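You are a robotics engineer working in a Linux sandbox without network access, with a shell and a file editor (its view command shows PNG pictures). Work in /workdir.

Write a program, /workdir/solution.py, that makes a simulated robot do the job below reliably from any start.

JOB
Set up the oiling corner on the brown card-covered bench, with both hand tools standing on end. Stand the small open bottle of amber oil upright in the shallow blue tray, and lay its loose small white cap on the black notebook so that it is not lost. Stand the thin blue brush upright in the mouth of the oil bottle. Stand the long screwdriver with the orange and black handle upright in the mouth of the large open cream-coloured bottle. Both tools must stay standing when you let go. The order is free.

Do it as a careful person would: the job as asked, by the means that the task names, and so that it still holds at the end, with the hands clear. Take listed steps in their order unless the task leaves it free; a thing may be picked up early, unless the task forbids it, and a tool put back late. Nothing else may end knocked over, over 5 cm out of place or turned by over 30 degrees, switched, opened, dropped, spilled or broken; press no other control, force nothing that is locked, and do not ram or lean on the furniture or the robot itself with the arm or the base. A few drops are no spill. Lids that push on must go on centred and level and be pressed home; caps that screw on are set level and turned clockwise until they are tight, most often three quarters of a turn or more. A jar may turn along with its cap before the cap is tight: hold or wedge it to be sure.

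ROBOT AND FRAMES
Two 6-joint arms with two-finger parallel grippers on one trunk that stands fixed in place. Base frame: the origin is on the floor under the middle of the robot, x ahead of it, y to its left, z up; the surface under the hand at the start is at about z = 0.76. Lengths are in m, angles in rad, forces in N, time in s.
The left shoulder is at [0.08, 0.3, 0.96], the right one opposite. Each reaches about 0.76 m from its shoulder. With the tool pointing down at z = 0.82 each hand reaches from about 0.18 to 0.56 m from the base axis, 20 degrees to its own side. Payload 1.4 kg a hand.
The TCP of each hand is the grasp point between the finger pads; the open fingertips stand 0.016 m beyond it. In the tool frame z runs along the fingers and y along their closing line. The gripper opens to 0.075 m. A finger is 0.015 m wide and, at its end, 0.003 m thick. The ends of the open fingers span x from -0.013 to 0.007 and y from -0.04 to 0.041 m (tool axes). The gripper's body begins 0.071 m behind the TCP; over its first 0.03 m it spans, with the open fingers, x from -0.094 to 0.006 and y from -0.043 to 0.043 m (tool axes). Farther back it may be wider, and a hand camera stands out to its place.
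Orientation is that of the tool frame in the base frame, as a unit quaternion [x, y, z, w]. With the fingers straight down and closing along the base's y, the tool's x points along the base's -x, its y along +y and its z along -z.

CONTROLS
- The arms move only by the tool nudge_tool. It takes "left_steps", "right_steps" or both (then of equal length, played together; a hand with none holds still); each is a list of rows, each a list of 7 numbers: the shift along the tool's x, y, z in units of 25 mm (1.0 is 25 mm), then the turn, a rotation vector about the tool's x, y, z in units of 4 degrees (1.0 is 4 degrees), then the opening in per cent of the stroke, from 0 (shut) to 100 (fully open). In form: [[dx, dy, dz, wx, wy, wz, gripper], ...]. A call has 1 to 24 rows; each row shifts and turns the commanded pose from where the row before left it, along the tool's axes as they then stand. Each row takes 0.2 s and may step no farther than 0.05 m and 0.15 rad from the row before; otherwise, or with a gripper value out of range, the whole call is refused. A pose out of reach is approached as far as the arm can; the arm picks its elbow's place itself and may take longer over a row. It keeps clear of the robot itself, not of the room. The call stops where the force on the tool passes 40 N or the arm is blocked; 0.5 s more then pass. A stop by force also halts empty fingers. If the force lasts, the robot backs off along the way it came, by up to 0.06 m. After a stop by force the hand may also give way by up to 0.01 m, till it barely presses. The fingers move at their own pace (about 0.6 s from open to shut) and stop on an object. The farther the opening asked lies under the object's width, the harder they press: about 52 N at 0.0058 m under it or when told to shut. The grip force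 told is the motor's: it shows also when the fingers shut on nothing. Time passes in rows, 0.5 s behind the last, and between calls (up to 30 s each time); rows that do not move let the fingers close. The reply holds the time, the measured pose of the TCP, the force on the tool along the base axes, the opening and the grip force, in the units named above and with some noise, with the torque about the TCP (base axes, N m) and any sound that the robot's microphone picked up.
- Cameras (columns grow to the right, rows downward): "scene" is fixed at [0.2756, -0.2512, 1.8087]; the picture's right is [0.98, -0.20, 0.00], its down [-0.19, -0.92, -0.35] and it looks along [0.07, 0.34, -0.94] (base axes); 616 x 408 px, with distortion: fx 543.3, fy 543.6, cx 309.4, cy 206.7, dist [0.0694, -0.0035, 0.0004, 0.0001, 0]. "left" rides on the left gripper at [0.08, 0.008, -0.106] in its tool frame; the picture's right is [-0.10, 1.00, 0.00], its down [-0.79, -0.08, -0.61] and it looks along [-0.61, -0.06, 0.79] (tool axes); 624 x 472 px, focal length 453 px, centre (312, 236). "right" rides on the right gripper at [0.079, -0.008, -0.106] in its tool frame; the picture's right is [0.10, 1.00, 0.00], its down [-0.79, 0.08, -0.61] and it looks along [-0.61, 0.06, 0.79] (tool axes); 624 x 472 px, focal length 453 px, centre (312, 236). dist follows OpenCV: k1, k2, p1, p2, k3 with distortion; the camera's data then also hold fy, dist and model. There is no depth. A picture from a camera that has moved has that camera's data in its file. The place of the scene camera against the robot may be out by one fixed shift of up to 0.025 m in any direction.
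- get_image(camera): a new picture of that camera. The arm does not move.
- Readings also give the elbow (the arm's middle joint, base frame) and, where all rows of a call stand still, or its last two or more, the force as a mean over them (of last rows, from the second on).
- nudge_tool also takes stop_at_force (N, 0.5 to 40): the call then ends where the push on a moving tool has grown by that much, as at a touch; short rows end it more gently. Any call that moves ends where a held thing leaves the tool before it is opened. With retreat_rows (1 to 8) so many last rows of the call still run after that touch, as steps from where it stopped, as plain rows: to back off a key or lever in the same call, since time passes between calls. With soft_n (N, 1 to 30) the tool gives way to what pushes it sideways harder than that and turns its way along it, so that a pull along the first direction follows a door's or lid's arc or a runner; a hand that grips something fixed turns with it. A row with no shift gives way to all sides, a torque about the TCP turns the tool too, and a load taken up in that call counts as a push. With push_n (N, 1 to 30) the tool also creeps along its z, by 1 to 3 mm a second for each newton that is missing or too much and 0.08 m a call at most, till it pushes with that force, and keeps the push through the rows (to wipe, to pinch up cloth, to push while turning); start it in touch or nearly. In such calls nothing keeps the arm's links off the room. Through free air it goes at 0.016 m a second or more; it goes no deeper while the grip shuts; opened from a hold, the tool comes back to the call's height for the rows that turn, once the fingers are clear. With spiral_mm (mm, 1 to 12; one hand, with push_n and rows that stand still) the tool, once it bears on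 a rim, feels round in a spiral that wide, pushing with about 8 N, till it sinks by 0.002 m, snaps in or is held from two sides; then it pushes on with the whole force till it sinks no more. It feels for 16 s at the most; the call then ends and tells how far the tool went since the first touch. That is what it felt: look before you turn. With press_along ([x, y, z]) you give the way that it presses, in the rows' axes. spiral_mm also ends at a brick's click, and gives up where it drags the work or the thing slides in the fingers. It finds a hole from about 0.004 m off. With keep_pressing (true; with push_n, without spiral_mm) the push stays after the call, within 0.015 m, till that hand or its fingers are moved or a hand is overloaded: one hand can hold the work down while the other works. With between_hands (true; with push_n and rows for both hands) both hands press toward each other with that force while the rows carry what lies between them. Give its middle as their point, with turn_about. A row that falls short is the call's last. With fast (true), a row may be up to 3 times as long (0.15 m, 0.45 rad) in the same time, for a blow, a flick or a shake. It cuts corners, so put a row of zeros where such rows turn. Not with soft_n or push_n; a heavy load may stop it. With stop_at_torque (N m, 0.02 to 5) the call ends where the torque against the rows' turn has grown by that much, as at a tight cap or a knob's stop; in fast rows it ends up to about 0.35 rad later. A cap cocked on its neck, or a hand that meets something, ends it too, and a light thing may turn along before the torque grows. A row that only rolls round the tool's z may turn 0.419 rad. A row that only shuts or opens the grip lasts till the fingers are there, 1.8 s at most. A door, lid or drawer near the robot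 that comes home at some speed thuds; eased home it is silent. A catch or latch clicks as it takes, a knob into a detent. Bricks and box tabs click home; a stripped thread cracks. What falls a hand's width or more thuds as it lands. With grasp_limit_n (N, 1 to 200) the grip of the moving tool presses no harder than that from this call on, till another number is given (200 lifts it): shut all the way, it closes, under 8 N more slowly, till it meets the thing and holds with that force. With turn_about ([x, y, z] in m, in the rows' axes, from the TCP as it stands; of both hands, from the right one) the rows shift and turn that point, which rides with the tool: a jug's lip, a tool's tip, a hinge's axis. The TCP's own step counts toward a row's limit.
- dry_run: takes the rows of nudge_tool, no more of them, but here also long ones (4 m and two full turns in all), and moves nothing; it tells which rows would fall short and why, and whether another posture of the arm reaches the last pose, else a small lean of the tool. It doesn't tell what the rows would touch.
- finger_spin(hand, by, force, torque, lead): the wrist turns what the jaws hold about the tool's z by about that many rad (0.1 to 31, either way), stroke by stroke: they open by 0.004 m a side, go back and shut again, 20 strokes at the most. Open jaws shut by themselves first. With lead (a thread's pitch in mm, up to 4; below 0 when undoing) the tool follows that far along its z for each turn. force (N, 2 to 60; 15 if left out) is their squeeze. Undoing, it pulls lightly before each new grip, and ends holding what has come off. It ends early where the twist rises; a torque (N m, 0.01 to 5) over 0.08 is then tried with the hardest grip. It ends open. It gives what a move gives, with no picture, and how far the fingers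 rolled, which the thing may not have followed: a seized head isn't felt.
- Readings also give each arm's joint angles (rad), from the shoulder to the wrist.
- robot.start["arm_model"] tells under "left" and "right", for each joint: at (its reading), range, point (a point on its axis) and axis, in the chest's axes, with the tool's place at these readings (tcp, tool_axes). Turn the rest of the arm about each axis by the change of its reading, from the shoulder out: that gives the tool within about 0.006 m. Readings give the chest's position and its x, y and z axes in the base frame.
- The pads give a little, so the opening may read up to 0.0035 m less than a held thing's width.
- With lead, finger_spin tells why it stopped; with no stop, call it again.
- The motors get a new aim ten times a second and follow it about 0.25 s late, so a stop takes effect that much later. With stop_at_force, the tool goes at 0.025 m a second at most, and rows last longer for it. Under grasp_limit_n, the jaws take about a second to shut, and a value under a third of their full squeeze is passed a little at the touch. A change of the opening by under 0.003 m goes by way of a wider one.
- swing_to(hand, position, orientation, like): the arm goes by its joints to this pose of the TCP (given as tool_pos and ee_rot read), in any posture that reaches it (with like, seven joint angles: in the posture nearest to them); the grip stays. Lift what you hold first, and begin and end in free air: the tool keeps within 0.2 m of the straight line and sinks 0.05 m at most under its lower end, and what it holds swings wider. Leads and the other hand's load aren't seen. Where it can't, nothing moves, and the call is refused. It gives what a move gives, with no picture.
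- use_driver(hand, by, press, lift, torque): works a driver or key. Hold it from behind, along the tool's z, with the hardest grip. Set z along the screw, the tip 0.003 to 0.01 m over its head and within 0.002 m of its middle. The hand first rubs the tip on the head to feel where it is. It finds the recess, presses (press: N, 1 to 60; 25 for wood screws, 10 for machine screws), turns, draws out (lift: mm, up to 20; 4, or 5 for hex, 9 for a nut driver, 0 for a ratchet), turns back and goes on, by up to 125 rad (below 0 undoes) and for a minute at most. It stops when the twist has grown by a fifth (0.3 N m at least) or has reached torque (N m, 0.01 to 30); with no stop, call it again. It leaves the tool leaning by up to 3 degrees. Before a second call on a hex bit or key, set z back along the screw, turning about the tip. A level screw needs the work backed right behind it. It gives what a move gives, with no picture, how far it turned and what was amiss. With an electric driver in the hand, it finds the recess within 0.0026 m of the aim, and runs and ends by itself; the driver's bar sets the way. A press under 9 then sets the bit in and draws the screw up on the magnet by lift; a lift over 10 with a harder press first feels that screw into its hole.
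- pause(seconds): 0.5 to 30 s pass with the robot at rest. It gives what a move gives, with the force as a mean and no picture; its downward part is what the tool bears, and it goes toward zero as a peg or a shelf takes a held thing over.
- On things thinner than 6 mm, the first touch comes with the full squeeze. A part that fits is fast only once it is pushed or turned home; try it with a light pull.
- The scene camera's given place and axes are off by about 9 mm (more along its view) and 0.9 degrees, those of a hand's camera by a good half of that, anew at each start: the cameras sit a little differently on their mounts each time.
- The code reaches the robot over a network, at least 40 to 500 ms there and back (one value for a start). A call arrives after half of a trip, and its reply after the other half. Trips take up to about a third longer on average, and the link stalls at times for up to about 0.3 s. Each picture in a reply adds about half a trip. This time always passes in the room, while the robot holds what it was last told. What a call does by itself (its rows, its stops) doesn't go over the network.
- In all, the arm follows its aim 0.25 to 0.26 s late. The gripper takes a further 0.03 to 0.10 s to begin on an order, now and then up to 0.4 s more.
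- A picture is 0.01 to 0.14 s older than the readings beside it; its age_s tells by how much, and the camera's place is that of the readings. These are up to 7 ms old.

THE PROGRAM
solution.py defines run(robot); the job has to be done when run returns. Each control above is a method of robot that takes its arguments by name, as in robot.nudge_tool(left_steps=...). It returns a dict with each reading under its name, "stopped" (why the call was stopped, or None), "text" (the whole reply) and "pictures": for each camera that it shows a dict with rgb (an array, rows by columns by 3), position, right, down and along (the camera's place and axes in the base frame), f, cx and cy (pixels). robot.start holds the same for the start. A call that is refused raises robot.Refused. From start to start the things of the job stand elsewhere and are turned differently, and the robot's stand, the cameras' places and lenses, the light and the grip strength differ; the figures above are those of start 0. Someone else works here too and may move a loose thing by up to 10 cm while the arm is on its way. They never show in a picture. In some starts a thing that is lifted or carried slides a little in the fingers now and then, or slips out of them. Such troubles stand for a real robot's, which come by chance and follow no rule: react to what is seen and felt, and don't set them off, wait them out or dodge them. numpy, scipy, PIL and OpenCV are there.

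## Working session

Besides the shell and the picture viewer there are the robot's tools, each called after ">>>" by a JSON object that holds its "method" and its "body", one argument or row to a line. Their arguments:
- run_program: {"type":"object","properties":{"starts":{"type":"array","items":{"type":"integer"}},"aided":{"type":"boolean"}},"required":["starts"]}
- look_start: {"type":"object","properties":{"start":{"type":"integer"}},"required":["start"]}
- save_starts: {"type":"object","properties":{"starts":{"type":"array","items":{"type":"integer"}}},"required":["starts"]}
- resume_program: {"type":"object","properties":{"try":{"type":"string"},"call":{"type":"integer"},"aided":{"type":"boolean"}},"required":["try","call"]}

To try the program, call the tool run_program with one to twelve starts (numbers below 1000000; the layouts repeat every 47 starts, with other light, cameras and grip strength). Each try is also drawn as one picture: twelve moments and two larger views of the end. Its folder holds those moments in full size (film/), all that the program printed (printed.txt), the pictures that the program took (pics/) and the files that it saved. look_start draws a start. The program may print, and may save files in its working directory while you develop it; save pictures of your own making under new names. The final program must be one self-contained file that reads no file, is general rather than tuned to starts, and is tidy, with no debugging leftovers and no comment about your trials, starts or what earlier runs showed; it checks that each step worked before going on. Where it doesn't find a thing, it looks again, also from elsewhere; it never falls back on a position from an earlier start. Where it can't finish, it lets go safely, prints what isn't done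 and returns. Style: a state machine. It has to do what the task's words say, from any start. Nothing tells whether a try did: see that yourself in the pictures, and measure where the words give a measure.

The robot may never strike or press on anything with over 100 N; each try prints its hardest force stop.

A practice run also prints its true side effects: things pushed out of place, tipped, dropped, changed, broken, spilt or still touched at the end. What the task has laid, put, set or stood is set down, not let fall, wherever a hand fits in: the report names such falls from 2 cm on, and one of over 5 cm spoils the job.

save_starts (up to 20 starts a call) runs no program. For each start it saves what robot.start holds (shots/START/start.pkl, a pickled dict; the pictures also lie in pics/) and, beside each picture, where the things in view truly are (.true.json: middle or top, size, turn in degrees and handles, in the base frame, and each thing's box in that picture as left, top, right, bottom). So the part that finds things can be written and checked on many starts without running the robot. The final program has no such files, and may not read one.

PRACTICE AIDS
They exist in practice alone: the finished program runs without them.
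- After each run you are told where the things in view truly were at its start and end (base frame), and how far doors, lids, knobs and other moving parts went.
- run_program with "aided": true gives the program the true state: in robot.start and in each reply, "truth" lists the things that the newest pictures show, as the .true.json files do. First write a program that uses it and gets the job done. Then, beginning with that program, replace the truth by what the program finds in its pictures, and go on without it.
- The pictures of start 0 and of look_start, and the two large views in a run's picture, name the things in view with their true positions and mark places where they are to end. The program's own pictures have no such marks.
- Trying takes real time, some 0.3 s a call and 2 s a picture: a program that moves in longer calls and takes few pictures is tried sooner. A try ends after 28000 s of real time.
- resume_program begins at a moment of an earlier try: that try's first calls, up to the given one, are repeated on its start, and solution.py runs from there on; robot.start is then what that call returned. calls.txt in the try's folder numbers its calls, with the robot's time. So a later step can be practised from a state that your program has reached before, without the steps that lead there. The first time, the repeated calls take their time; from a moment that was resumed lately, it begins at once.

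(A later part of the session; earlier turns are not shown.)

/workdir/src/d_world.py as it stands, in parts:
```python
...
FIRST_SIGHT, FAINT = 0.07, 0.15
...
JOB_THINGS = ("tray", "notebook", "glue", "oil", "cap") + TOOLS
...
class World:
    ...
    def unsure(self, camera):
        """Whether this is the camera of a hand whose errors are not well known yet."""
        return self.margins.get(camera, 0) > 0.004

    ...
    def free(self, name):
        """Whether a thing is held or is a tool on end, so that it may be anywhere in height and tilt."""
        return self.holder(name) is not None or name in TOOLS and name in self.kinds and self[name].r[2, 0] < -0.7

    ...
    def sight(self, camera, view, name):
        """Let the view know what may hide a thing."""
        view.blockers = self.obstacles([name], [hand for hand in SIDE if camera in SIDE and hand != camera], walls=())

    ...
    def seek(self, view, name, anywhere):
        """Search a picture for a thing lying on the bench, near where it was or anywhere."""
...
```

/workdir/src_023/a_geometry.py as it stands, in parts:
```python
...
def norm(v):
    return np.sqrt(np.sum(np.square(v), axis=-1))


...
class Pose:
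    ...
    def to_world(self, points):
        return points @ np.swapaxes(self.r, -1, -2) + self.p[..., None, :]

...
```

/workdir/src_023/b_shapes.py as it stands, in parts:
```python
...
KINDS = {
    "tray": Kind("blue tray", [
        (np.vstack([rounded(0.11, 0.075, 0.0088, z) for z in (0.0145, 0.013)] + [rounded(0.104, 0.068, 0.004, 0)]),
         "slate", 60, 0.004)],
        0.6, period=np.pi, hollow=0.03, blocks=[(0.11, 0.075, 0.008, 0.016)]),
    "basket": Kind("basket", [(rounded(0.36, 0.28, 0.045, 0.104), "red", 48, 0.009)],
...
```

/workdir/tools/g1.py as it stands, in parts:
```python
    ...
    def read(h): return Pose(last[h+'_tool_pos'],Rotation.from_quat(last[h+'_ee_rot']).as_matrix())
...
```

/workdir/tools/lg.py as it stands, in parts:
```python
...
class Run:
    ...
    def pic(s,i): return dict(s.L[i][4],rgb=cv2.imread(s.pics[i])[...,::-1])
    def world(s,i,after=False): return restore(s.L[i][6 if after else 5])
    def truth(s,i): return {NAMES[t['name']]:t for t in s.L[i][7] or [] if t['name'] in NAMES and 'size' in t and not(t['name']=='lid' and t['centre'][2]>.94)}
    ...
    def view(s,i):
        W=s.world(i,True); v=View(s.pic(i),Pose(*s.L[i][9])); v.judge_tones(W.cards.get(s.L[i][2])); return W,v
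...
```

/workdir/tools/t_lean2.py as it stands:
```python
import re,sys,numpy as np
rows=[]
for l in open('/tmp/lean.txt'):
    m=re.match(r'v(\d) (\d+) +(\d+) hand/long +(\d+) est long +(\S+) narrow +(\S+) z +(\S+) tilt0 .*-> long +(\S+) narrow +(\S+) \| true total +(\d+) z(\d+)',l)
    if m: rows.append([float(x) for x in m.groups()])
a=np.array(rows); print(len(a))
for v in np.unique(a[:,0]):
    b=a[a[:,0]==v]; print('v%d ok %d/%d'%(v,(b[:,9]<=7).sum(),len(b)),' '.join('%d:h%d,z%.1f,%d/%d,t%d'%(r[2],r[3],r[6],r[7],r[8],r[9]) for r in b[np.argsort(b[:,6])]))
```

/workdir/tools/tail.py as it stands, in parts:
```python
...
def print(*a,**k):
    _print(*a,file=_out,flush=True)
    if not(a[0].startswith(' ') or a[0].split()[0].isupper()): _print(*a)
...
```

>>> {"method": "run_program", "body": {
  "starts": [56,61,50,54,57,48,65,70],
  "aided": true
}}

```text
start 56: the program ran to its end; ended at 567 s after 298 calls; force stops 0; side effects: none; picture: runs/026_start56/film.png
truly, at the start (base frame, m): small oil bottle middle [0.697, -0.148, 0.809], turned -19.0 degrees; bobbin tray middle [0.52, 0.01, 0.769], turned 90.0 degrees; small lint brush middle [0.455, -0.12, 0.764], turned 15.0 degrees; cross screwdriver middle [0.335, -0.068, 0.775], turned 75.0 degrees; large glue bottle middle [0.6, -0.181, 0.846], turned 106.0 degrees; lid middle [0.42, 0.06, 0.768], turned 90.0 degrees; tally book middle [0.361, 0.204, 0.768], turned 3.0 degrees; masking tape roll middle [0.482, -0.2, 0.782], turned 90.0 degrees; shoe upper middle [0.628, 0.211, 0.829], its own corners [[0.636, 0.293, 0.813], [0.572, 0.272, 0.814], [0.617, 0.112, 0.813], [0.694, 0.137, 0.811]], 100% lying open; shoe upper middle [0.627, 0.211, 0.826], its own corners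 [[0.636, 0.293, 0.811], [0.572, 0.272, 0.81], [0.617, 0.112, 0.81], [0.693, 0.137, 0.809]], 100% lying open; shoe upper middle [0.627, 0.211, 0.824], its own corners [[0.636, 0.293, 0.807], [0.572, 0.272, 0.808], [0.617, 0.112, 0.807], [0.693, 0.137, 0.807]], 100% lying open; shoe upper middle [0.627, 0.211, 0.821], its own corners [[0.636, 0.293, 0.805], [0.572, 0.272, 0.805], [0.617, 0.112, 0.804], [0.693, 0.137, 0.804]], 100% lying open; shoe upper middle [0.628, 0.211, 0.818], its own corners [[0.636, 0.293, 0.802], [0.572, 0.272, 0.802], [0.618, 0.112, 0.802], [0.693, 0.137, 0.802]], 100% lying open; shoe upper middle [0.628, 0.211, 0.816], its own corners [[0.636, 0.293, 0.8], [0.573, 0.272, 0.8], [0.618, 0.112, 0.8], [0.693, 0.137, 0.8]], 100% lying open; red basket middle [0.677, 0.196, 0.814], turned 108.0 degrees; black insole board pack middle [0.677, 0.196, 0.782], turned 108.0 degrees
truly, at the end (base frame, m): small oil bottle middle [0.52, 0.011, 0.814], turned 14.0 degrees; bobbin tray middle [0.52, 0.01, 0.769], turned 90.0 degrees; small lint brush middle [0.522, 0.013, 0.825], turned 180.0 degrees; cross screwdriver middle [0.571, -0.16, 0.93], turned -179.0 degrees; large glue bottle middle [0.576, -0.162, 0.846], turned 108.0 degrees; lid middle [0.361, 0.201, 0.781], turned 143.0 degrees; tally book middle [0.374, 0.276, 0.768], turned 5.0 degrees
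align: the notebook is not to be seen at the goal
end t567 calls 298 cpu 89

start 61: the program ran to its end; ended at 517 s after 253 calls; force stops 0; side effects: none; picture: runs/026_start61/film.png
truly, at the start (base frame, m): small oil bottle middle [0.646, -0.192, 0.809], turned 90.0 degrees; bobbin tray middle [0.47, -0.04, 0.769], turned 90.0 degrees; small lint brush middle [0.38, -0.096, 0.766], turned -61.0 degrees; cross screwdriver middle [0.3, -0.07, 0.777], turned 90.0 degrees; large glue bottle middle [0.552, -0.209, 0.846], turned -70.0 degrees; lid middle [0.37, 0.01, 0.768], turned 90.0 degrees; tally book middle [0.329, 0.295, 0.768], turned 177.0 degrees; masking tape roll middle [0.432, -0.25, 0.782], turned 90.0 degrees; shoe upper middle [0.578, 0.161, 0.829], its own corners [[0.586, 0.243, 0.813], [0.522, 0.222, 0.814], [0.567, 0.062, 0.813], [0.644, 0.087, 0.811]], 100% lying open; shoe upper middle [0.577, 0.161, 0.826], its own corners [[0.586, 0.243, 0.811], [0.522, 0.222, 0.81], [0.567, 0.062, 0.81], [0.643, 0.087, 0.809]], 100% lying open; shoe upper middle [0.577, 0.161, 0.824], its own corners [[0.586, 0.243, 0.807], [0.522, 0.222, 0.808], [0.567, 0.062, 0.807], [0.643, 0.087, 0.807]], 100% lying open; shoe upper middle [0.577, 0.161, 0.821], its own corners [[0.586, 0.243, 0.805], [0.522, 0.222, 0.805], [0.567, 0.062, 0.804], [0.643, 0.087, 0.804]], 100% lying open; shoe upper middle [0.578, 0.161, 0.818], its own corners [[0.586, 0.243, 0.802], [0.522, 0.222, 0.802], [0.568, 0.062, 0.802], [0.643, 0.087, 0.802]], 100% lying open; shoe upper middle [0.578, 0.161, 0.816], its own corners [[0.586, 0.243, 0.8], [0.523, 0.222, 0.8], [0.568, 0.062, 0.8], [0.643, 0.087, 0.8]], 100% lying open; strap snippet middle [0.378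, -0.062, 0.762], its own corners [[0.386, -0.071, 0.762], [0.383, -0.052, 0.762], [0.369, -0.054, 0.762], [0.372, -0.073, 0.762]], 100% lying open; red basket middle [0.627, 0.146, 0.814], turned 108.0 degrees
truly, at the end (base frame, m): small oil bottle middle [0.471, -0.045, 0.814], turned 100.0 degrees; bobbin tray middle [0.47, -0.04, 0.769], turned 90.0 degrees; small lint brush middle [0.47, -0.045, 0.825], turned -22.0 degrees; cross screwdriver middle [0.523, -0.188, 0.93], turned 96.0 degrees; large glue bottle middle [0.524, -0.189, 0.846], turned -70.0 degrees; lid middle [0.328, 0.29, 0.781], turned 117.0 degrees; tally book middle [0.329, 0.295, 0.768], turned 177.0 degrees; masking tape roll middle [0.432, -0.25, 0.782], turned 90.0 degrees
end t516 calls 253 cpu 91

start 50: the program ran to its end; ended at 405 s after 205 calls; force stops 0; side effects: none; picture: runs/026_start50/film.png
truly, at the start (base frame, m): small oil bottle middle [0.557, -0.318, 0.809], turned -153.0 degrees; bobbin tray middle [0.42, -0.09, 0.769], turned 90.0 degrees; small lint brush middle [0.314, -0.254, 0.764], turned -97.0 degrees; cross screwdriver middle [0.223, -0.11, 0.777], turned -89.0 degrees; large glue bottle middle [0.427, -0.203, 0.846], turned -2.0 degrees; lid middle [0.32, -0.04, 0.768], turned 90.0 degrees; tally book middle [0.3, 0.12, 0.768], turned 180.0 degrees; shoe upper middle [0.528, 0.111, 0.829], its own corners [[0.536, 0.193, 0.813], [0.472, 0.172, 0.814], [0.517, 0.012, 0.813], [0.594, 0.037, 0.811]], 100% lying open; shoe upper middle [0.527, 0.111, 0.826], its own corners [[0.536, 0.193, 0.811], [0.472, 0.172, 0.81], [0.517, 0.012, 0.81], [0.593, 0.037, 0.809]], 100% lying open; shoe upper middle [0.527, 0.111,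 0.824], its own corners [[0.536, 0.193, 0.807], [0.472, 0.172, 0.808], [0.517, 0.012, 0.807], [0.593, 0.037, 0.807]], 100% lying open; shoe upper middle [0.527, 0.111, 0.821], its own corners [[0.536, 0.193, 0.805], [0.472, 0.172, 0.805], [0.517, 0.012, 0.804], [0.593, 0.037, 0.804]], 100% lying open; shoe upper middle [0.528, 0.111, 0.818], its own corners [[0.536, 0.193, 0.802], [0.472, 0.172, 0.802], [0.518, 0.012, 0.802], [0.593, 0.037, 0.802]], 100% lying open; shoe upper middle [0.528, 0.111, 0.816], its own corners [[0.536, 0.193, 0.8], [0.473, 0.172, 0.8], [0.518, 0.012, 0.8], [0.593, 0.037, 0.8]], 100% lying open; red basket middle [0.577, 0.096, 0.814], turned 108.0 degrees; black insole board pack middle [0.577, 0.096, 0.782], turned 108.0 degrees; shoe upper middle [0.631, 0.098, 0.813], its own corners [[0.583, 0.159, 0.837], [0.642, 0.182, 0.818], [0.696, 0.025, 0.813], [0.622, -0.001, 0.825]], 100% lying open
truly, at the end (base frame, m): small oil bottle middle [0.418, -0.092, 0.814], turned -121.0 degrees; bobbin tray middle [0.42, -0.09, 0.769], turned 90.0 degrees; small lint brush middle [0.419, -0.092, 0.825], turned 179.0 degrees; cross screwdriver middle [0.426, -0.206, 0.93], turned -85.0 degrees; large glue bottle middle [0.427, -0.203, 0.846], turned -2.0 degrees; lid middle [0.297, 0.118, 0.781], turned 91.0 degrees; tally book middle [0.3, 0.12, 0.768], turned 180.0 degrees; masking tape roll middle [0.382, -0.3, 0.782], turned 90.0 degrees
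end t405 calls 205 cpu 77

start 54: the program ran to its end; ended at 838 s after 397 calls; force stops 0; side effects: none; picture: runs/026_start54/film.png
truly, at the start (base frame, m): small oil bottle middle [0.613, -0.141, 0.809], turned 113.0 degrees; bobbin tray middle [0.47, 0.01, 0.769], turned 90.0 degrees; small lint brush middle [0.405, -0.028, 0.766], turned -98.0 degrees; cross screwdriver middle [0.299, 0.007, 0.777], turned 103.0 degrees; large glue bottle middle [0.573, -0.231, 0.846], turned 0.0 degrees; lid middle [0.37, 0.06, 0.768], turned 90.0 degrees; tally book middle [0.299, 0.248, 0.768], turned 161.0 degrees; masking tape roll middle [0.432, -0.2, 0.782], turned 90.0 degrees; shoe upper middle [0.578, 0.211, 0.829], its own corners [[0.586, 0.293, 0.813], [0.522, 0.272, 0.814], [0.567, 0.112, 0.813], [0.644, 0.137, 0.811]], 100% lying open; shoe upper middle [0.577, 0.211, 0.826], its own corners [[0.586, 0.293, 0.811], [0.522, 0.272, 0.81], [0.567, 0.112, 0.81], [0.643, 0.137, 0.809]], 100% lying open; shoe upper middle [0.577, 0.211, 0.824], its own corners [[0.586, 0.293, 0.807], [0.522, 0.272, 0.808], [0.567, 0.112, 0.807], [0.643, 0.137, 0.807]], 100% lying open; shoe upper middle [0.577, 0.211, 0.821], its own corners [[0.586, 0.293, 0.805], [0.522, 0.272, 0.805], [0.567, 0.112, 0.804], [0.643, 0.137, 0.804]], 100% lying open; shoe upper middle [0.578, 0.211, 0.818], its own corners [[0.586, 0.293, 0.802], [0.522, 0.272, 0.802], [0.568, 0.112, 0.802], [0.643, 0.137, 0.802]], 100% lying open; shoe upper middle [0.578, 0.211, 0.816], its own corners [[0.586, 0.293, 0.8], [0.523, 0.272, 0.8], [0.568, 0.112, 0.8], [0.643, 0.137, 0.8]], 100% lying open; red basket middle [0.627, 0.196, 0.814], turned 108.0 degrees; black insole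 board pack middle [0.627, 0.196, 0.782], turned 108.0 degrees
truly, at the end (base frame, m): small oil bottle middle [0.47, 0.011, 0.814], turned 113.0 degrees; bobbin tray middle [0.47, 0.01, 0.769], turned 90.0 degrees; small lint brush middle [0.473, 0.009, 0.825], turned -147.0 degrees; cross screwdriver middle [0.574, -0.229, 0.93], turned 73.0 degrees; large glue bottle middle [0.573, -0.233, 0.846], turned -2.0 degrees; lid middle [0.37, 0.221, 0.781], turned 112.0 degrees; tally book middle [0.371, 0.219, 0.768], turned 154.0 degrees
carry: the right arm stopped: stopped in row 8 (right hand): the held thing left the tool; the commanded pose is now the measured one
carry: the right arm stopped: stopped in row 9 (right hand): the held thing left the tool; the commanded pose is now the measured one
grasp: the fingers don't hold the screwdriver
end t838 calls 397 cpu 118

start 57: the program ran to its end; ended at 464 s after 227 calls; force stops 0; side effects: none; picture: runs/026_start57/film.png
truly, at the start (base frame, m): small oil bottle middle [0.607, -0.259, 0.809], turned -121.0 degrees; bobbin tray middle [0.47, -0.09, 0.769], turned 90.0 degrees; small lint brush middle [0.396, -0.221, 0.764], turned 161.0 degrees; cross screwdriver middle [0.286, -0.175, 0.775], turned 78.0 degrees; large glue bottle middle [0.508, -0.224, 0.846], turned 98.0 degrees; lid middle [0.37, -0.04, 0.768], turned 90.0 degrees; tally book middle [0.35, 0.12, 0.768], turned 180.0 degrees; masking tape roll middle [0.432, -0.3, 0.782], turned 90.0 degrees; strap snippet middle [0.378, -0.112, 0.762], its own corners [[0.386, -0.121, 0.762], [0.383, -0.102, 0.762], [0.369, -0.104, 0.762], [0.372, -0.123, 0.762]], 100% lying open; shoe upper middle [0.578, 0.111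, 0.829], its own corners [[0.586, 0.193, 0.813], [0.522, 0.172, 0.814], [0.567, 0.012, 0.813], [0.644, 0.037, 0.811]], 100% lying open; shoe upper middle [0.577, 0.111, 0.826], its own corners [[0.586, 0.193, 0.811], [0.522, 0.172, 0.81], [0.567, 0.012, 0.81], [0.643, 0.037, 0.809]], 100% lying open; shoe upper middle [0.577, 0.111, 0.824], its own corners [[0.586, 0.193, 0.807], [0.522, 0.172, 0.808], [0.567, 0.012, 0.807], [0.643, 0.037, 0.807]], 100% lying open; shoe upper middle [0.577, 0.111, 0.821], its own corners [[0.586, 0.193, 0.805], [0.522, 0.172, 0.805], [0.567, 0.012, 0.804], [0.643, 0.037, 0.804]], 100% lying open; shoe upper middle [0.578, 0.111, 0.818], its own corners [[0.586, 0.193, 0.802], [0.522, 0.172, 0.802], [0.568, 0.012, 0.802], [0.643, 0.037, 0.802]], 100% lying open; shoe upper middle [0.578, 0.111, 0.816], its own corners [[0.586, 0.193, 0.8], [0.523, 0.172, 0.8], [0.568, 0.012, 0.8], [0.643, 0.037, 0.8]], 100% lying open; small tape roll middle [0.675, -0.317, 0.766], turned 90.0 degrees
truly, at the end (base frame, m): small oil bottle middle [0.473, -0.088, 0.814], turned -109.0 degrees; bobbin tray middle [0.47, -0.09, 0.769], turned 90.0 degrees; small lint brush middle [0.474, -0.091, 0.825], turned 179.0 degrees; cross screwdriver middle [0.505, -0.224, 0.928], turned -168.0 degrees; large glue bottle middle [0.508, -0.224, 0.846], turned 98.0 degrees; lid middle [0.348, 0.119, 0.781], turned 119.0 degrees; tally book middle [0.35, 0.12, 0.768], turned -180.0 degrees; masking tape roll middle [0.432, -0.3, 0.782], turned 90.0 degrees
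end t464 calls 227 cpu 84

start 48: the program ran to its end; ended at 707 s after 354 calls; force stops 0; side effects: none; picture: runs/026_start48/film.png
truly, at the start (base frame, m): small oil bottle middle [0.623, -0.136, 0.809], turned -13.0 degrees; bobbin tray middle [0.47, 0.01, 0.769], turned 90.0 degrees; small lint brush middle [0.4, -0.091, 0.764], turned -173.0 degrees; cross screwdriver middle [0.291, -0.093, 0.775], turned -89.0 degrees; large glue bottle middle [0.508, -0.124, 0.846], turned 98.0 degrees; lid middle [0.37, 0.06, 0.768], turned 90.0 degrees; tally book middle [0.295, 0.264, 0.768], turned -166.0 degrees; masking tape roll middle [0.432, -0.2, 0.782], turned 90.0 degrees; shoe upper middle [0.578, 0.211, 0.829], its own corners [[0.586, 0.293, 0.813], [0.522, 0.272, 0.814], [0.567, 0.112, 0.813], [0.644, 0.137, 0.811]], 100% lying open; shoe upper middle [0.577, 0.211, 0.826], its own corners [[0.586, 0.293, 0.811], [0.522, 0.272, 0.81], [0.567, 0.112, 0.81], [0.643, 0.137, 0.809]], 100% lying open; shoe upper middle [0.577, 0.211, 0.824], its own corners [[0.586, 0.293, 0.807], [0.522, 0.272, 0.808], [0.567, 0.112, 0.807], [0.643, 0.137, 0.807]], 100% lying open; shoe upper middle [0.577, 0.211, 0.821], its own corners [[0.586, 0.293, 0.805], [0.522, 0.272, 0.805], [0.567, 0.112, 0.804], [0.643, 0.137, 0.804]], 100% lying open; shoe upper middle [0.578, 0.211, 0.818], its own corners [[0.586, 0.293, 0.802], [0.522, 0.272, 0.802], [0.568, 0.112, 0.802], [0.643, 0.137, 0.802]], 100% lying open; shoe upper middle [0.578, 0.211, 0.816], its own corners [[0.586, 0.293, 0.8], [0.523, 0.272, 0.8], [0.568, 0.112, 0.8], [0.643, 0.137, 0.8]], 100% lying open; red basket middle [0.627, 0.196, 0.814], turned 108.0 degrees; black insole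 board pack middle [0.627, 0.196, 0.782], turned 108.0 degrees
truly, at the end (base frame, m): small oil bottle middle [0.479, 0.012, 0.814], turned -20.0 degrees; bobbin tray middle [0.47, 0.01, 0.769], turned 90.0 degrees; small lint brush middle [0.482, 0.013, 0.824], turned 100.0 degrees; cross screwdriver middle [0.506, -0.127, 0.93], turned -117.0 degrees; large glue bottle middle [0.508, -0.124, 0.846], turned 98.0 degrees; lid middle [0.286, 0.256, 0.781], turned 116.0 degrees; tally book middle [0.295, 0.264, 0.768], turned -166.0 degrees; masking tape roll middle [0.432, -0.2, 0.782], turned 90.0 degrees
reach: something is in the fingers' way
recover: the left arm did not get where it was sent
reach: something is in the fingers' way
recover: the left arm did not get where it was sent
lower: the blue brush has met something
choose: the right arm did not get where it was sent
end t707 calls 354 cpu 102

start 65: the program ran to its end; ended at 449 s after 229 calls; force stops 0; side effects: none; picture: runs/026_start65/film.png
truly, at the start (base frame, m): small oil bottle middle [0.504, -0.336, 0.809], turned 134.0 degrees; bobbin tray middle [0.42, -0.09, 0.769], turned 90.0 degrees; small lint brush middle [0.338, -0.141, 0.766], turned 107.0 degrees; cross screwdriver middle [0.231, -0.149, 0.775], turned 100.0 degrees; large glue bottle middle [0.458, -0.224, 0.846], turned 98.0 degrees; lid middle [0.32, -0.04, 0.768], turned 90.0 degrees; tally book middle [0.283, 0.122, 0.768], turned 7.0 degrees; masking tape roll middle [0.382, -0.3, 0.782], turned 90.0 degrees; strap snippet middle [0.328, -0.112, 0.762], its own corners [[0.336, -0.121, 0.762], [0.333, -0.102, 0.762], [0.319, -0.104, 0.762], [0.322, -0.123, 0.762]], 100% lying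 open; shoe upper middle [0.528, 0.111, 0.829], its own corners [[0.536, 0.193, 0.813], [0.472, 0.172, 0.814], [0.517, 0.012, 0.813], [0.594, 0.037, 0.811]], 100% lying open; shoe upper middle [0.527, 0.111, 0.826], its own corners [[0.536, 0.193, 0.811], [0.472, 0.172, 0.81], [0.517, 0.012, 0.81], [0.593, 0.037, 0.809]], 100% lying open; shoe upper middle [0.527, 0.111, 0.824], its own corners [[0.536, 0.193, 0.807], [0.472, 0.172, 0.808], [0.517, 0.012, 0.807], [0.593, 0.037, 0.807]], 100% lying open; shoe upper middle [0.527, 0.111, 0.821], its own corners [[0.536, 0.193, 0.805], [0.472, 0.172, 0.805], [0.517, 0.012, 0.804], [0.593, 0.037, 0.804]], 100% lying open; shoe upper middle [0.528, 0.111, 0.818], its own corners [[0.536, 0.193, 0.802], [0.472, 0.172, 0.802], [0.518, 0.012, 0.802], [0.593, 0.037, 0.802]], 100% lying open; shoe upper middle [0.528, 0.111, 0.816], its own corners [[0.536, 0.193, 0.8], [0.473, 0.172, 0.8], [0.518, 0.012, 0.8], [0.593, 0.037, 0.8]], 100% lying open; red basket middle [0.577, 0.096, 0.814], turned 108.0 degrees
truly, at the end (base frame, m): small oil bottle middle [0.424, -0.09, 0.814], turned 165.0 degrees; bobbin tray middle [0.42, -0.09, 0.769], turned 90.0 degrees; small lint brush middle [0.424, -0.093, 0.825], turned 178.0 degrees; cross screwdriver middle [0.456, -0.223, 0.93], turned 14.0 degrees; large glue bottle middle [0.458, -0.224, 0.846], turned 98.0 degrees; lid middle [0.292, 0.124, 0.781], turned 103.0 degrees; tally book middle [0.283, 0.122, 0.768], turned 7.0 degrees; masking tape roll middle [0.382, -0.3, 0.782], turned 90.0 degrees; lid middle [0.662, -0.373, 0.945], turned 90.0 degrees
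end t448 calls 229 cpu 96

start 70: the program ran to its end; ended at 809 s after 344 calls; force stops 0; side effects: none; picture: runs/026_start70/film.png
truly, at the start (base frame, m): small oil bottle middle [0.559, -0.294, 0.809], turned -35.0 degrees; bobbin tray middle [0.47, -0.04, 0.769], turned 90.0 degrees; small lint brush middle [0.41, -0.055, 0.766], turned 86.0 degrees; cross screwdriver middle [0.286, -0.095, 0.776], turned 107.0 degrees; large glue bottle middle [0.468, -0.159, 0.846], turned 180.0 degrees; lid middle [0.37, 0.01, 0.768], turned 90.0 degrees; tally book middle [0.332, 0.189, 0.768], turned -5.0 degrees; shoe upper middle [0.578, 0.161, 0.829], its own corners [[0.586, 0.243, 0.813], [0.522, 0.222, 0.814], [0.567, 0.062, 0.813], [0.644, 0.087, 0.811]], 100% lying open; shoe upper middle [0.577, 0.161, 0.826], its own corners [[0.586, 0.243, 0.811], [0.522, 0.222, 0.81], [0.567, 0.062, 0.81], [0.643, 0.087, 0.809]], 100% lying open; shoe upper middle [0.577, 0.161, 0.824], its own corners [[0.586, 0.243, 0.807], [0.522, 0.222, 0.808], [0.567, 0.062, 0.807], [0.643, 0.087, 0.807]], 100% lying open; shoe upper middle [0.577, 0.161, 0.821], its own corners [[0.586, 0.243, 0.805], [0.522, 0.222, 0.805], [0.567, 0.062, 0.804], [0.643, 0.087, 0.804]], 100% lying open; shoe upper middle [0.578, 0.161, 0.818], its own corners [[0.586, 0.243, 0.802], [0.522, 0.222, 0.802], [0.568, 0.062, 0.802], [0.643, 0.087, 0.802]], 100% lying open; shoe upper middle [0.578, 0.161, 0.816], its own corners [[0.586, 0.243, 0.8], [0.523, 0.222, 0.8], [0.568, 0.062, 0.8], [0.643, 0.087, 0.8]], 100% lying open; red basket middle [0.627, 0.146, 0.814], turned 108.0 degrees; black insole board pack middle [0.627, 0.146, 0.782], turned 108.0 degrees; shoe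 upper middle [0.681, 0.148, 0.813], its own corners [[0.633, 0.209, 0.837], [0.692, 0.232, 0.818], [0.746, 0.075, 0.813], [0.672, 0.049, 0.825]], 100% lying open
truly, at the end (base frame, m): small oil bottle middle [0.469, -0.04, 0.814], turned -2.0 degrees; bobbin tray middle [0.471, -0.039, 0.769], turned 90.0 degrees; small lint brush middle [0.472, -0.041, 0.825], turned 180.0 degrees; cross screwdriver middle [0.493, -0.174, 0.93], turned 157.0 degrees; large glue bottle middle [0.496, -0.175, 0.846], turned 180.0 degrees; lid middle [0.329, 0.184, 0.781], turned 101.0 degrees; tally book middle [0.332, 0.189, 0.768], turned -5.0 degrees; masking tape roll middle [0.432, -0.25, 0.782], turned 90.0 degrees
carry: the fingers don't hold the oil bottle
reach: things have moved about the cream bottle
end t808 calls 344 cpu 174
```

```bash
cd /workdir; export OMP_NUM_THREADS=1 OPENBLAS_NUM_THREADS=1; cd tools; python t_truth.py 026 | cut -c1-120;  python t_lean.py 026 > /tmp/lean.txt 2>&1; python t_lean2.py; grep -n -A32 "^GRASP cap" ../runs/026_start56/dev.txt | cut -c1-150
```

```text
026_start48
  END oil-tray [9. 2.] cap-nb [-9. -8. 13.] brush [ 3.  1. 10.] 90 scr [-2. -3. 84.] 86
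026_start50
  END oil-tray [-2. -2.] cap-nb [-3. -2. 13.] brush [ 1.  0. 11.] 90 scr [-1. -3. 84.] 88
026_start54
  L13 c34 reach/cap notebook [  0.371   0.219   0.768 154.   ] d [ 72. -29.   0.  -7.]
  L89 c348 grasp/screwdriver glue [ 0.573 -0.233  0.846 -2.   ] d [ 0. -2.  0. -2.]
  END oil-tray [0. 1.] cap-nb [-1.  2. 13.] brush [ 3. -2. 11.] 90 scr [ 1.  4. 84.] 87
026_start56
  L13 c33 reach/cap notebook [0.373 0.272 0.768 5.   ] d [12. 68.  0.  2.]
  L14 c34 reach/cap notebook [0.374 0.276 0.768 5.   ] d [1. 4. 0. 0.]
  END oil-tray [0. 1.] cap-nb [-13. -75.  13.] brush [ 2.  2. 11.] 90 scr [-5.  2. 84.] 87
026_start57
  L19 c57 choose/cap notebook [   0.35     0.12     0.768 -180.   ] d [   0.    0.    0. -360.]
  END oil-tray [3. 2.] cap-nb [-2. -1. 13.] brush [ 1. -3. 11.] 90 scr [-3.  0. 82.] 88
026_start61
  END oil-tray [ 1. -5.] cap-nb [-1. -5. 13.] brush [-1.  0. 11.] 93 scr [-1.  1. 84.] 88
026_start65
  END oil-tray [4. 0.] cap-nb [ 9.  2. 13.] brush [ 0. -3. 11.] 90 scr [-2.  1. 84.] 90
026_start70
  L25 c72 choose/oil glue [   0.466   -0.149    0.846 -163.   ] d [  -2.   10.    0. -343.]
  END oil-tray [-2. -1.] cap-nb [-3. -5. 13.] brush [ 3. -1. 11.] 90 scr [-3.  1. 84.] 88
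12
v9 ok 8/12 50:h56,z-3.2,-1/1,t3 57:h84,z-3.1,0/-1,t2 48:h7,z-2.8,0/2,t5 70:h33,z-2.6,1/-13,t17 70:h50,z-2.4,-1/-1,t2 54:h4,z-2.2,0/0,t3 70:h27,z-1.7,-1/17,t18 56:h58,z-1.4,1/0,t4 65:h58,z-1.4,1/-4,t0 61:h23,z-1.0,-1/-1,t3 54:h58,z-0.2,0/-12,t11 48:h32,z2.2,13/-8,t17
26:GRASP cap c41 t104 cpu29  
27-      settle 4.0: 25.0 6.2 1.9 strain 3.7 err [-1.8 -0.3 -0.6]
28-   L16 c45 l tra+0.96/0.6 bru+0.92/0.5
29-CARRY cap c45 t109 cpu30 width 0.0270 
30-   L17 c47 l tra+0.90/0.8 not-0.21/0.2 glu-0.55/0.3 scr+0.65/1.0 bru+0.95/0.4
31-ALIGN cap c47 t114 cpu31 width 0.0270 
32-   L18 c48 s tra+0.96/1.0 not-0.28/0.6 glu+0.86/1.0 oil+0.70/1.0 scr+0.74/1.0 bru+0.72/1.0
33-   L19 c50 r not-0.42/0.5
34-   L20 c52 r not-0.39/0.7
35-   L21 c55 r tra+0.89/0.3 not-0.39/0.6
36-   L22 c57 r not-0.42/0.7
37-align: the notebook is not to be seen at the goal
38-RECOVER cap c57 t138 cpu34  
39-   L23 c59 s tra+0.96/1.0 not-0.26/0.6 glu+0.86/1.0 oil+0.71/1.0 scr+0.75/1.0 bru+0.71/1.0
40-CARRY cap c59 t143 cpu34 width 0.0270 
41-   L24 c61 l tra+0.95/0.5 not-0.43/0.2 scr+0.81/0.3 bru+0.98/0.5
42-ALIGN cap c61 t149 cpu35 width 0.0270 
43-   L25 c62 s tra+0.96/1.0 not-0.24/0.5 glu+0.86/1.0 oil+0.70/1.0 scr+0.75/1.0 bru+0.71/1.0
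44-   L26 c64 r not+0.72/0.4
45-      settle 1.5: 2.7 1.8 0.7 strain 2.4 err [0.1 0.1 0.7]
46-LOWER cap c66 t158 cpu36  
47-      settle 2.0: 13.7 2.2 1.7 strain 3.3 err [-1.2  0.2 -1.2]
48-      settle 2.0: 11.8 1.7 strain 4.5 err [1.3 1.  0.3]
49-      settle 1.5: 9.4 1.0 strain 4.3 err [ 0.6 -0.4 -0.6]
50-LET_GO cap c70 t162 cpu36 width 0.0270 
51-CHOOSE cap c72 t166 cpu36  
52-   L27 c75 s tra+0.96/1.0 not!0.99/1.0 glu+0.87/1.0 oil+0.70/1.0 cap+0.99/1.0 scr+0.75/1.0 bru+0.72/1.0
53-FIND cap c75 t175 cpu37  
54-CHOOSE cap c75 t175 cpu37  
55-   L28 c76 s tra+0.96/1.0 not+1.00/1.0 glu+0.87/1.0 oil+0.71/1.0 cap+1.00/1.0 scr+0.75/1.0 bru+0.72/1.0
56-FIND oil c76 t175 cpu38  
57-PLAN oil c76 t175 cpu38  
58-REACH oil c76 t175 cpu45 left glue m0.13 w27 tilt90 
```

```bash
cd /workdir; export OMP_NUM_THREADS=1 OPENBLAS_NUM_THREADS=1; cd tools; cat > t_gone.py <<'EOF'
# for every logged look in which a lying job thing is 'gone': what would a wide search find, and is it true?
exec(open('/workdir/tools/lg.py').read())
import re
for d in sorted(x.split('/')[-1] for a in sys.argv[1:] for x in glob.glob('/workdir/runs/'+a+('' if 'start' in a else '*')) if glob.glob(x+'/log.pkl')):
    R=Run(d); T={}; lines={int(m.group(1)):m.group(2) for m in re.finditer(r'   L(\d+) c\d+ \w (.*)',open(R.d+'/dev.txt').read())}
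    for i,e in enumerate(R.L):
        T.update(R.truth(i))
        for m in re.finditer(r'(\w\w\w)-(-?\d\.\d\d)/(\d\.\d)',lines.get(i,'')):
            n=[k for k in JOB_THINGS if k[:3]==m.group(1)]
            if not n or float(m.group(3))<.45 or e[2]=='scene' and float(m.group(3))>.7: continue
            n=n[0]; W=R.world(i)
            if n not in W.kinds or W.free(n) or W.unsure(e[2]) or n not in T: continue
            v=W.view(e[2],R.pic(i)); W.sight(e[2],v,n); s,p=W.seek(v,n,False)
            err=lambda p:norm((p.to_world(KINDS[n].middle[None])[0]-T[n]['centre'])[:2])*1e3
            print(d[:3],d[9:],'L%d'%i,e[2][0],n[:4],m.group(2),m.group(3),'old err %.0f'%err(W[n]),'-> %.2f err %.0f'%(s,err(p)),'JUMP' if s>max(KINDS[n].sure+FIRST_SIGHT,float(m.group(2))+.2) else '',flush=True)
EOF
python t_gone.py 021 022 024 026 > /tmp/gone.txt 2>&1; wc -l /tmp/gone.txt; grep -c JUMP /tmp/gone.txt; grep JUMP /tmp/gone.txt; echo; awk '$10>15' /tmp/gone.txt | grep -v JUMP | head -40
```

```text
89 /tmp/gone.txt
16
022 24 L32 r cap 0.39 0.8 old err 6 -> 0.66 err 84 JUMP
022 27 L39 r scre 0.50 0.5 old err 52 -> 0.89 err 11 JUMP
022 27 L41 r scre 0.42 0.5 old err 52 -> 0.80 err 7 JUMP
022 28 L14 l tray 0.52 0.8 old err 22 -> 0.80 err 46 JUMP
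022 28 L14 l cap 0.23 1.0 old err 24 -> 0.73 err 12 JUMP
022 28 L41 r cap 0.35 1.0 old err 20 -> 0.76 err 5 JUMP
022 28 L44 r cap 0.32 1.0 old err 20 -> 0.73 err 5 JUMP
022 28 L78 l cap 0.46 1.0 old err 17 -> 0.71 err 8 JUMP
022 28 L93 l cap 0.21 1.0 old err 21 -> 0.77 err 8 JUMP
026 54 L18 s note 0.32 0.7 old err 78 -> 0.99 err 6 JUMP
026 54 L25 l brus 0.45 0.8 old err 3 -> 0.76 err 40 JUMP
026 56 L19 r note 0.42 0.5 old err 76 -> 0.97 err 20 JUMP
026 56 L20 r note 0.39 0.7 old err 76 -> 0.92 err 11 JUMP
026 56 L21 r note 0.39 0.6 old err 76 -> 0.75 err 11 JUMP
026 56 L22 r note 0.42 0.7 old err 76 -> 1.00 err 7 JUMP
026 56 L25 s note 0.24 0.5 old err 77 -> 0.83 err 6 JUMP

021 16 L24 r oil 0.02 0.7 old err 16 -> 0.01 err 19 
021 16 L25 r oil 0.00 0.9 old err 16 -> 0.00 err 19 
022 15 L4 l cap 0.58 0.7 old err 19 -> 0.29 err 183 
022 19 L2 l brus 0.43 0.8 old err 33 -> 0.34 err 133 
022 19 L7 r tray 0.55 0.7 old err 16 -> 0.56 err 20 
022 19 L7 r cap 0.53 1.0 old err 17 -> 0.51 err 26 
022 21 L2 l cap 0.26 0.7 old err 25 -> 0.35 err 97 
022 28 L5 l glue 0.35 0.8 old err 16 -> 0.54 err 82 
022 28 L6 l scre 0.47 1.0 old err 28 -> 0.65 err 13 
022 28 L8 r glue 0.46 0.9 old err 17 -> 0.57 err 86 
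022 28 L10 r glue 0.39 0.8 old err 17 -> 0.48 err 159 
022 28 L17 l scre 0.54 0.8 old err 25 -> 0.54 err 99 
022 28 L19 s cap 0.25 0.7 old err 23 -> 0.20 err 126 
022 28 L20 l tray 0.54 0.9 old err 21 -> 0.72 err 50 
022 28 L20 l glue 0.63 0.6 old err 17 -> 0.61 err 102 
022 28 L26 r oil 0.25 0.5 old err 23 -> 0.38 err 5 
022 28 L27 r oil 0.14 0.5 old err 23 -> 0.17 err 30 
022 28 L31 r oil 0.40 0.5 old err 23 -> 0.33 err 20 
022 28 L37 r cap 0.41 0.9 old err 23 -> 0.65 err 3 
022 28 L47 r cap 0.55 1.0 old err 20 -> 0.73 err 9 
022 28 L49 r glue 0.32 0.9 old err 51 -> 0.51 err 15 
022 28 L50 l glue 0.42 0.8 old err 52 -> 0.45 err 131 
022 28 L51 l glue 0.48 0.7 old err 52 -> 0.60 err 49 
022 28 L52 r glue 0.29 0.8 old err 52 -> 0.40 err 147 
022 28 L85 r cap 0.55 1.0 old err 22 -> 0.73 err 7 
022 28 L110 r cap 0.39 1.0 old err 18 -> 0.40 err 17 
026 56 L18 s note 0.28 0.6 old err 76 -> 0.36 err 223 
026 56 L23 s note 0.26 0.6 old err 76 -> 0.35 err 221 
```

```bash
cd /workdir; grep -v "   L" runs/026_start48/dev.txt | awk '/^PLAN oil/{f=1} f' | cut -c1-130 | head -112
```

```text
PLAN oil c73 t174 cpu47  
REACH oil c73 t174 cpu49 right oil m1.27 w22 tilt70 
      settle 3.0: 4.5 1.1 strain 6.6 err [1.  0.3 0.5]
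      settle 3.0: 35.4 2.1 strain 4.7 err [-0.2 -2.  -0.7]
      settle 1.7: 16.6 1.8 2.0 1.1 strain 3.6 err [ 0.1  0.7 -0.9]
      settle 2.0: 8.1 2.1 1.3 strain 8.7 err [ 0.7 -1.1 -0.3]
GRASP oil c85 t195 cpu51  
      settle 4.0: 25.0 15.7 1.0 strain 21.9 err [ 0.9 -0.4 -0.2]
CARRY oil c89 t201 cpu51 width 0.0212 
ALIGN oil c92 t209 cpu52 width 0.0212 
      settle 1.5: 9.0 1.2 strain 7.3 err [-0.8  0.5 -0.8]
LOWER oil c101 t231 cpu55  
      settle 2.0: 12.3 1.7 strain 5.6 err [1.1 0.1 1.3]
      settle 2.0: 14.3 2.3 2.4 2.7 strain 4.0 err [-0.2  2.   1.7]
      settle 1.5: 10.9 11.0 10.4 strain 25.3 err [3.4 2.7 9.5]
LET_GO oil c107 t238 cpu55 width 0.0209 
      RELAX right
CHOOSE oil c110 t242 cpu55  
FIND oil c113 t252 cpu56  
CHOOSE oil c113 t252 cpu56  
FIND brush c114 t252 cpu57  
PLAN brush c114 t252 cpu57  
REACH brush c114 t252 cpu60 right brush m1.77 w9 tilt19 
      settle 3.0: 5.8 1.9 strain 4.8 err [ 1.7 -0.4  0.5]
      settle 3.0: 36.0 2.8 strain 4.3 err [-2.3  1.6 -0.5]
      settle 1.7: 15.3 0.7 strain 3.8 err [ 0.3 -0.1  0.7]
      settle 3.5: 11.0 2.8 strain 6.1 err [-0.5  0.2  2.8]
GRASP brush c123 t270 cpu61  
      settle 4.0: 40.0 6.5 0.5 strain 8.8 err [-0.1 -0.   0.4]
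CARRY brush c127 t275 cpu62 width 0.0075 
ALIGN brush c130 t284 cpu63 width 0.0075 
      settle 1.5: 4.3 0.9 strain 1.7 err [ 0.8  0.3 -0.1]
LOWER brush c132 t288 cpu63  
      settle 2.0: 7.9 2.3 1.4 strain 7.2 err [-1.4 -0.1 -0. ]
      settle 2.0: 8.1 1.7 strain 5.1 err [ 0.1 -1.7 -0.4]
      settle 1.5: 6.8 1.4 strain 5.9 err [-1.   0.5  0.9]
LET_GO brush c136 t292 cpu63 width 0.0075 
CHOOSE brush c138 t295 cpu63  
FIND brush c140 t301 cpu65  
PLAN brush c140 t301 cpu65  
REACH brush c140 t301 cpu67 left brush m1.61 w9 tilt34 
      settle 3.0: 10.3 0.8 strain 8.3 err [-0.6 -0.3  0.4]
      settle 3.0: 36.2 1.7 strain 5.4 err [ 1.2 -1.1  0.6]
      settle 1.7: 12.4 3.7 3.8 3.3 3.3 3.3 3.0 strain 23.4 err [ 1.  -1.6  2.3]
      settle 3.5: 11.8 10.3 strain 30.4 err [0.9 3.3 9.7]
reach: something is in the fingers' way
RECOVER brush c155 t326 cpu69  
      RELAX left
recover: the left arm did not get where it was sent
RECOVER brush c157 t328 cpu69  
CHOOSE brush c157 t328 cpu69  
FIND brush c160 t336 cpu71  
PLAN brush c160 t336 cpu71  
REACH brush c160 t336 cpu73 right brush m1.37 w9 tilt5 
      settle 3.0: 3.8 2.6 strain 4.2 err [-1.8 -1.5 -1. ]
      settle 3.0: 34.9 3.1 1.2 strain 6.0 err [-0.8  0.  -0.9]
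      settle 1.7: 14.3 2.4 1.2 strain 6.8 err [ 0.1  0.4 -1.1]
      settle 3.5: 9.4 5.4 5.0 strain 16.3 err [0.1 1.  4.9]
GRASP brush c171 t356 cpu75  
      settle 4.0: 40.0 13.6 0.6 strain 7.3 err [-0.2 -0.5 -0.2]
CARRY brush c175 t361 cpu75 width 0.0078 
ALIGN brush c178 t372 cpu76 width 0.0078 
      settle 1.5: 9.3 1.0 strain 3.8 err [ 0.7 -0.7  0.2]
LOWER brush c185 t388 cpu78  
      settle 2.0: 19.4 3.2 3.2 2.8 strain 15.5 err [0.6 1.5 2.3]
      settle 2.0: 21.5 20.6 strain 34.7 err [ 1.6  3.9 20.2]
lower: the blue brush has met something
RECOVER brush c189 t392 cpu78  
CARRY brush c193 t401 cpu78 width 0.0078 
ALIGN brush c195 t407 cpu79 width 0.0078 
      settle 1.5: 21.2 6.8 1.0 strain 10.4 err [-0.2 -0.   0.9]
      settle 1.5: 8.0 2.0 2.1 1.0 strain 10.2 err [-0.1 -1.   0. ]
LOWER brush c211 t437 cpu82  
      settle 2.0: 19.2 3.1 1.5 strain 4.4 err [ 0.9 -1.   0.6]
      settle 2.0: 19.9 1.8 strain 5.2 err [-0.9  1.3  0.8]
      settle 2.0: 20.1 2.0 strain 4.6 err [ 0.  -2.  -0.3]
      settle 2.0: 19.0 1.3 strain 4.5 err [-0.5  1.2 -0. ]
      settle 2.0: 19.2 1.5 strain 1.8 err [ 0.9 -1.2  0.3]
      settle 1.5: 9.5 0.7 strain 2.2 err [-0.2  0.7  0.1]
LET_GO brush c218 t446 cpu82 width 0.0078 
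CHOOSE brush c220 t450 cpu82  
FIND screwdriver c223 t460 cpu83  
PLAN screwdriver c223 t460 cpu83  
REACH screwdriver c223 t460 cpu85 right screwdriver m1.85 w32 tilt8 
      settle 3.0: 5.0 1.4 strain 3.6 err [-0.1 -0.7 -1.2]
      settle 3.0: 34.7 2.4 strain 5.5 err [ 1.8 -1.3  1. ]
      settle 1.7: 15.8 2.2 2.8 2.3 2.0 1.8 2.4 strain 4.2 err [-0.6 -2.4  0.3]
      settle 2.0: 9.2 2.5 2.8 strain 8.0 err [0.2 2.3 1.5]
GRASP screwdriver c238 t482 cpu86  
      settle 4.0: 40.0 7.4 1.5 strain 8.5 err [-0.2  1.3  0.8]
CARRY screwdriver c242 t487 cpu86 width 0.0325 
ALIGN screwdriver c245 t496 cpu87 width 0.0325 
      settle 1.5: 3.4 1.8 1.5 1.4 strain 5.7 err [ 0.4 -1.4  0.2]
LOWER screwdriver c256 t520 cpu89  
      settle 2.0: 23.1 1.7 strain 1.2 err [0.4 1.  1.3]
      settle 2.0: 24.1 1.3 strain 0.6 err [0.1 1.2 0.3]
      settle 2.0: 23.2 1.4 strain 0.7 err [-1.  -0.8  0.4]
      settle 2.0: 23.3 1.1 strain 0.9 err [-0.1  0.9  0.7]
      settle 2.0: 23.5 1.3 strain 1.1 err [-1.3  0.2 -0.4]
SEAT screwdriver c261 t528 cpu89  
      settle 0.8: 9.0 2.6 1.8 1.3 2.4 1.2 0.8 0.8 strain 8.1 err [0.2 0.2 0.7]
      settle 1.0: 9.7 9.1 8.2 strain 26.8 err [1.6 0.5 8. ]
LET_GO screwdriver c274 t544 cpu90 width 0.0325 
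      TEXT ["right hand out of reach, approached as far as the arm can: row 1 (row 1: the arm can't take that pose from this postu
CHOOSE screwdriver c276 t548 cpu90  lean 0.6
      RELAX right
choose: the right arm did not get where it was sent
RECOVER screwdriver c280 t561 cpu90  
CHOOSE screwdriver c280 t561 cpu90  lean 0.6
FIND screwdriver c282 t563 cpu91  
PLAN screwdriver c287 t575 cpu92  
REACH screwdriver c289 t584 cpu93 right screwdriver m1.78 w32 tilt59 
```

```bash
cd /workdir; export OMP_NUM_THREADS=1 OPENBLAS_NUM_THREADS=1; cd tools; python t_oil.py 026; cat > t_block.py <<'EOF'
# moves that ended far from their target: joints, and which joint lags
exec(open('/workdir/tools/lg.py').read())
D=lambda v:str(np.degrees(v).round(1).tolist()).replace(' ','')
for d in sorted(x.split('/')[-1] for a in sys.argv[1:] for x in glob.glob('/workdir/runs/'+a+('' if 'start' in a else '*')) if glob.glob(x+'/log.pkl')):
    R=Run(d); last=-9
    for _,c,h,q0,a0,h0,goal,aim,hd,q,f,w in R.M:
        lag=aim-q
        if np.abs(lag).max()>np.radians(3.2) and c>last+3:
            st=[s for s in R.S if s[1]<c][-1:] ; print(d[:3],d[9:],'c%d'%c,h[0],(st[0][2]+'/'+str(st[0][3])[:3]) if st else '','q',D(q),'aim-q',D(lag),'f',np.round(f).astype(int).tolist()); last=c
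EOF
python t_block.py 021 022 024 026 | cut -c1-170
```

```text
026 48 own-[3,4,1] own-[-1,4,1] s-[-1,4,1] l+[-1,4,1] l+[-1,4,8] | est[6,5,14] w21 end [9,2]
026 50 own-[5,-1,0] own-[4,1,3] s-[4,1,3] l+[4,-2,1] l+[3,2,0] | est[0,0,3] w50 end [-2,-2]
026 54 own-[5,-1,2] own-[4,-1,2] own-[5,0,3] s-[5,0,3] l+[-1,1,3] l+[1,0,2] | est[1,0,5] w21 end [0,1]
026 56 own-[2,3,0] own-[2,-1,0] s-[2,-1,0] l+[4,0,-2] l+[2,2,1] | est[1,0,4] w22 end [0,1]
026 57 own-[-1,-3,0] own-[-1,-3,-1] s-[-1,-3,-1] l+[0,-3,0] l+[-2,-1,1] | est[2,1,5] w22 end [3,2]
026 61 own-[1,4,1] own-[1,2,0] s-[1,2,0] l+[2,3,0] l+[2,2,1] | est[0,-1,5] w22 end [1,-5]
026 65 own-[1,-1,3] own-[1,3,3] s-[1,3,3] l+[1,2,3] l+[1,1,3] | est[3,1,7] w51 end [4,0]
026 70 own-[6,-4,31] end [-2,-1]
021 2 c100 r reach/bru q [26.9,18.5,135.8,23.7,-0.7,97.9] aim-q [0.0,2.3,0.8,-4.3,0.1,0.5] f [-4, -4, 14]
021 6 c113 r lower/bru q [6.2,23.9,134.4,9.8,-37.7,-45.4] aim-q [1.0,4.2,0.8,-5.7,3.3,-1.7] f [-10, -8, 24]
022 24 c161 l align/scr q [-54.6,41.0,52.0,15.5,-49.9,-17.0] aim-q [0.4,1.6,-3.4,1.2,0.0,-0.6] f [-8, 13, -6]
024 34 c131 l reach/bru q [-43.7,28.4,123.3,-7.1,15.7,21.1] aim-q [-0.3,2.3,-0.5,-3.5,-0.4,0.2] f [-5, 8, 10]
026 48 c42 l reach/cap q [-31.1,31.2,114.4,19.2,29.3,65.6] aim-q [-1.2,3.0,1.2,-5.0,-0.1,0.3] f [-3, 7, 14]
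026 48 c68 l lower/cap q [-24.6,8.9,143.7,29.0,-27.4,-92.9] aim-q [0.5,3.0,0.9,-3.5,0.4,-0.1] f [-6, 0, 19]
026 48 c155 l reach/bru q [-48.5,42.1,98.2,8.5,24.5,37.0] aim-q [-0.9,3.6,0.2,-1.4,-1.0,0.1] f [-5, 10, 13]
026 48 c276 r let_go/scr q [-4.5,9.0,130.2,-28.7,-67.4,-29.0] aim-q [0.0,-1.6,-3.9,12.3,1.1,-1.5] f [3, 1, -1]
026 54 c289 l align/scr q [-21.3,26.6,47.2,51.7,31.7,111.0] aim-q [0.5,2.2,-4.8,2.8,0.3,0.2] f [-1, 0, -1]
026 54 c294 r align/scr q [26.8,46.0,46.4,76.4,66.9,-106.4] aim-q [-0.2,0.9,-3.8,2.3,0.8,0.9] f [-7, -6, -5]
026 65 c124 r reach/bru q [26.6,4.3,157.9,-13.3,-21.8,-33.7] aim-q [1.1,3.3,-0.6,-4.7,-0.4,-0.5] f [-6, -13, 27]
```

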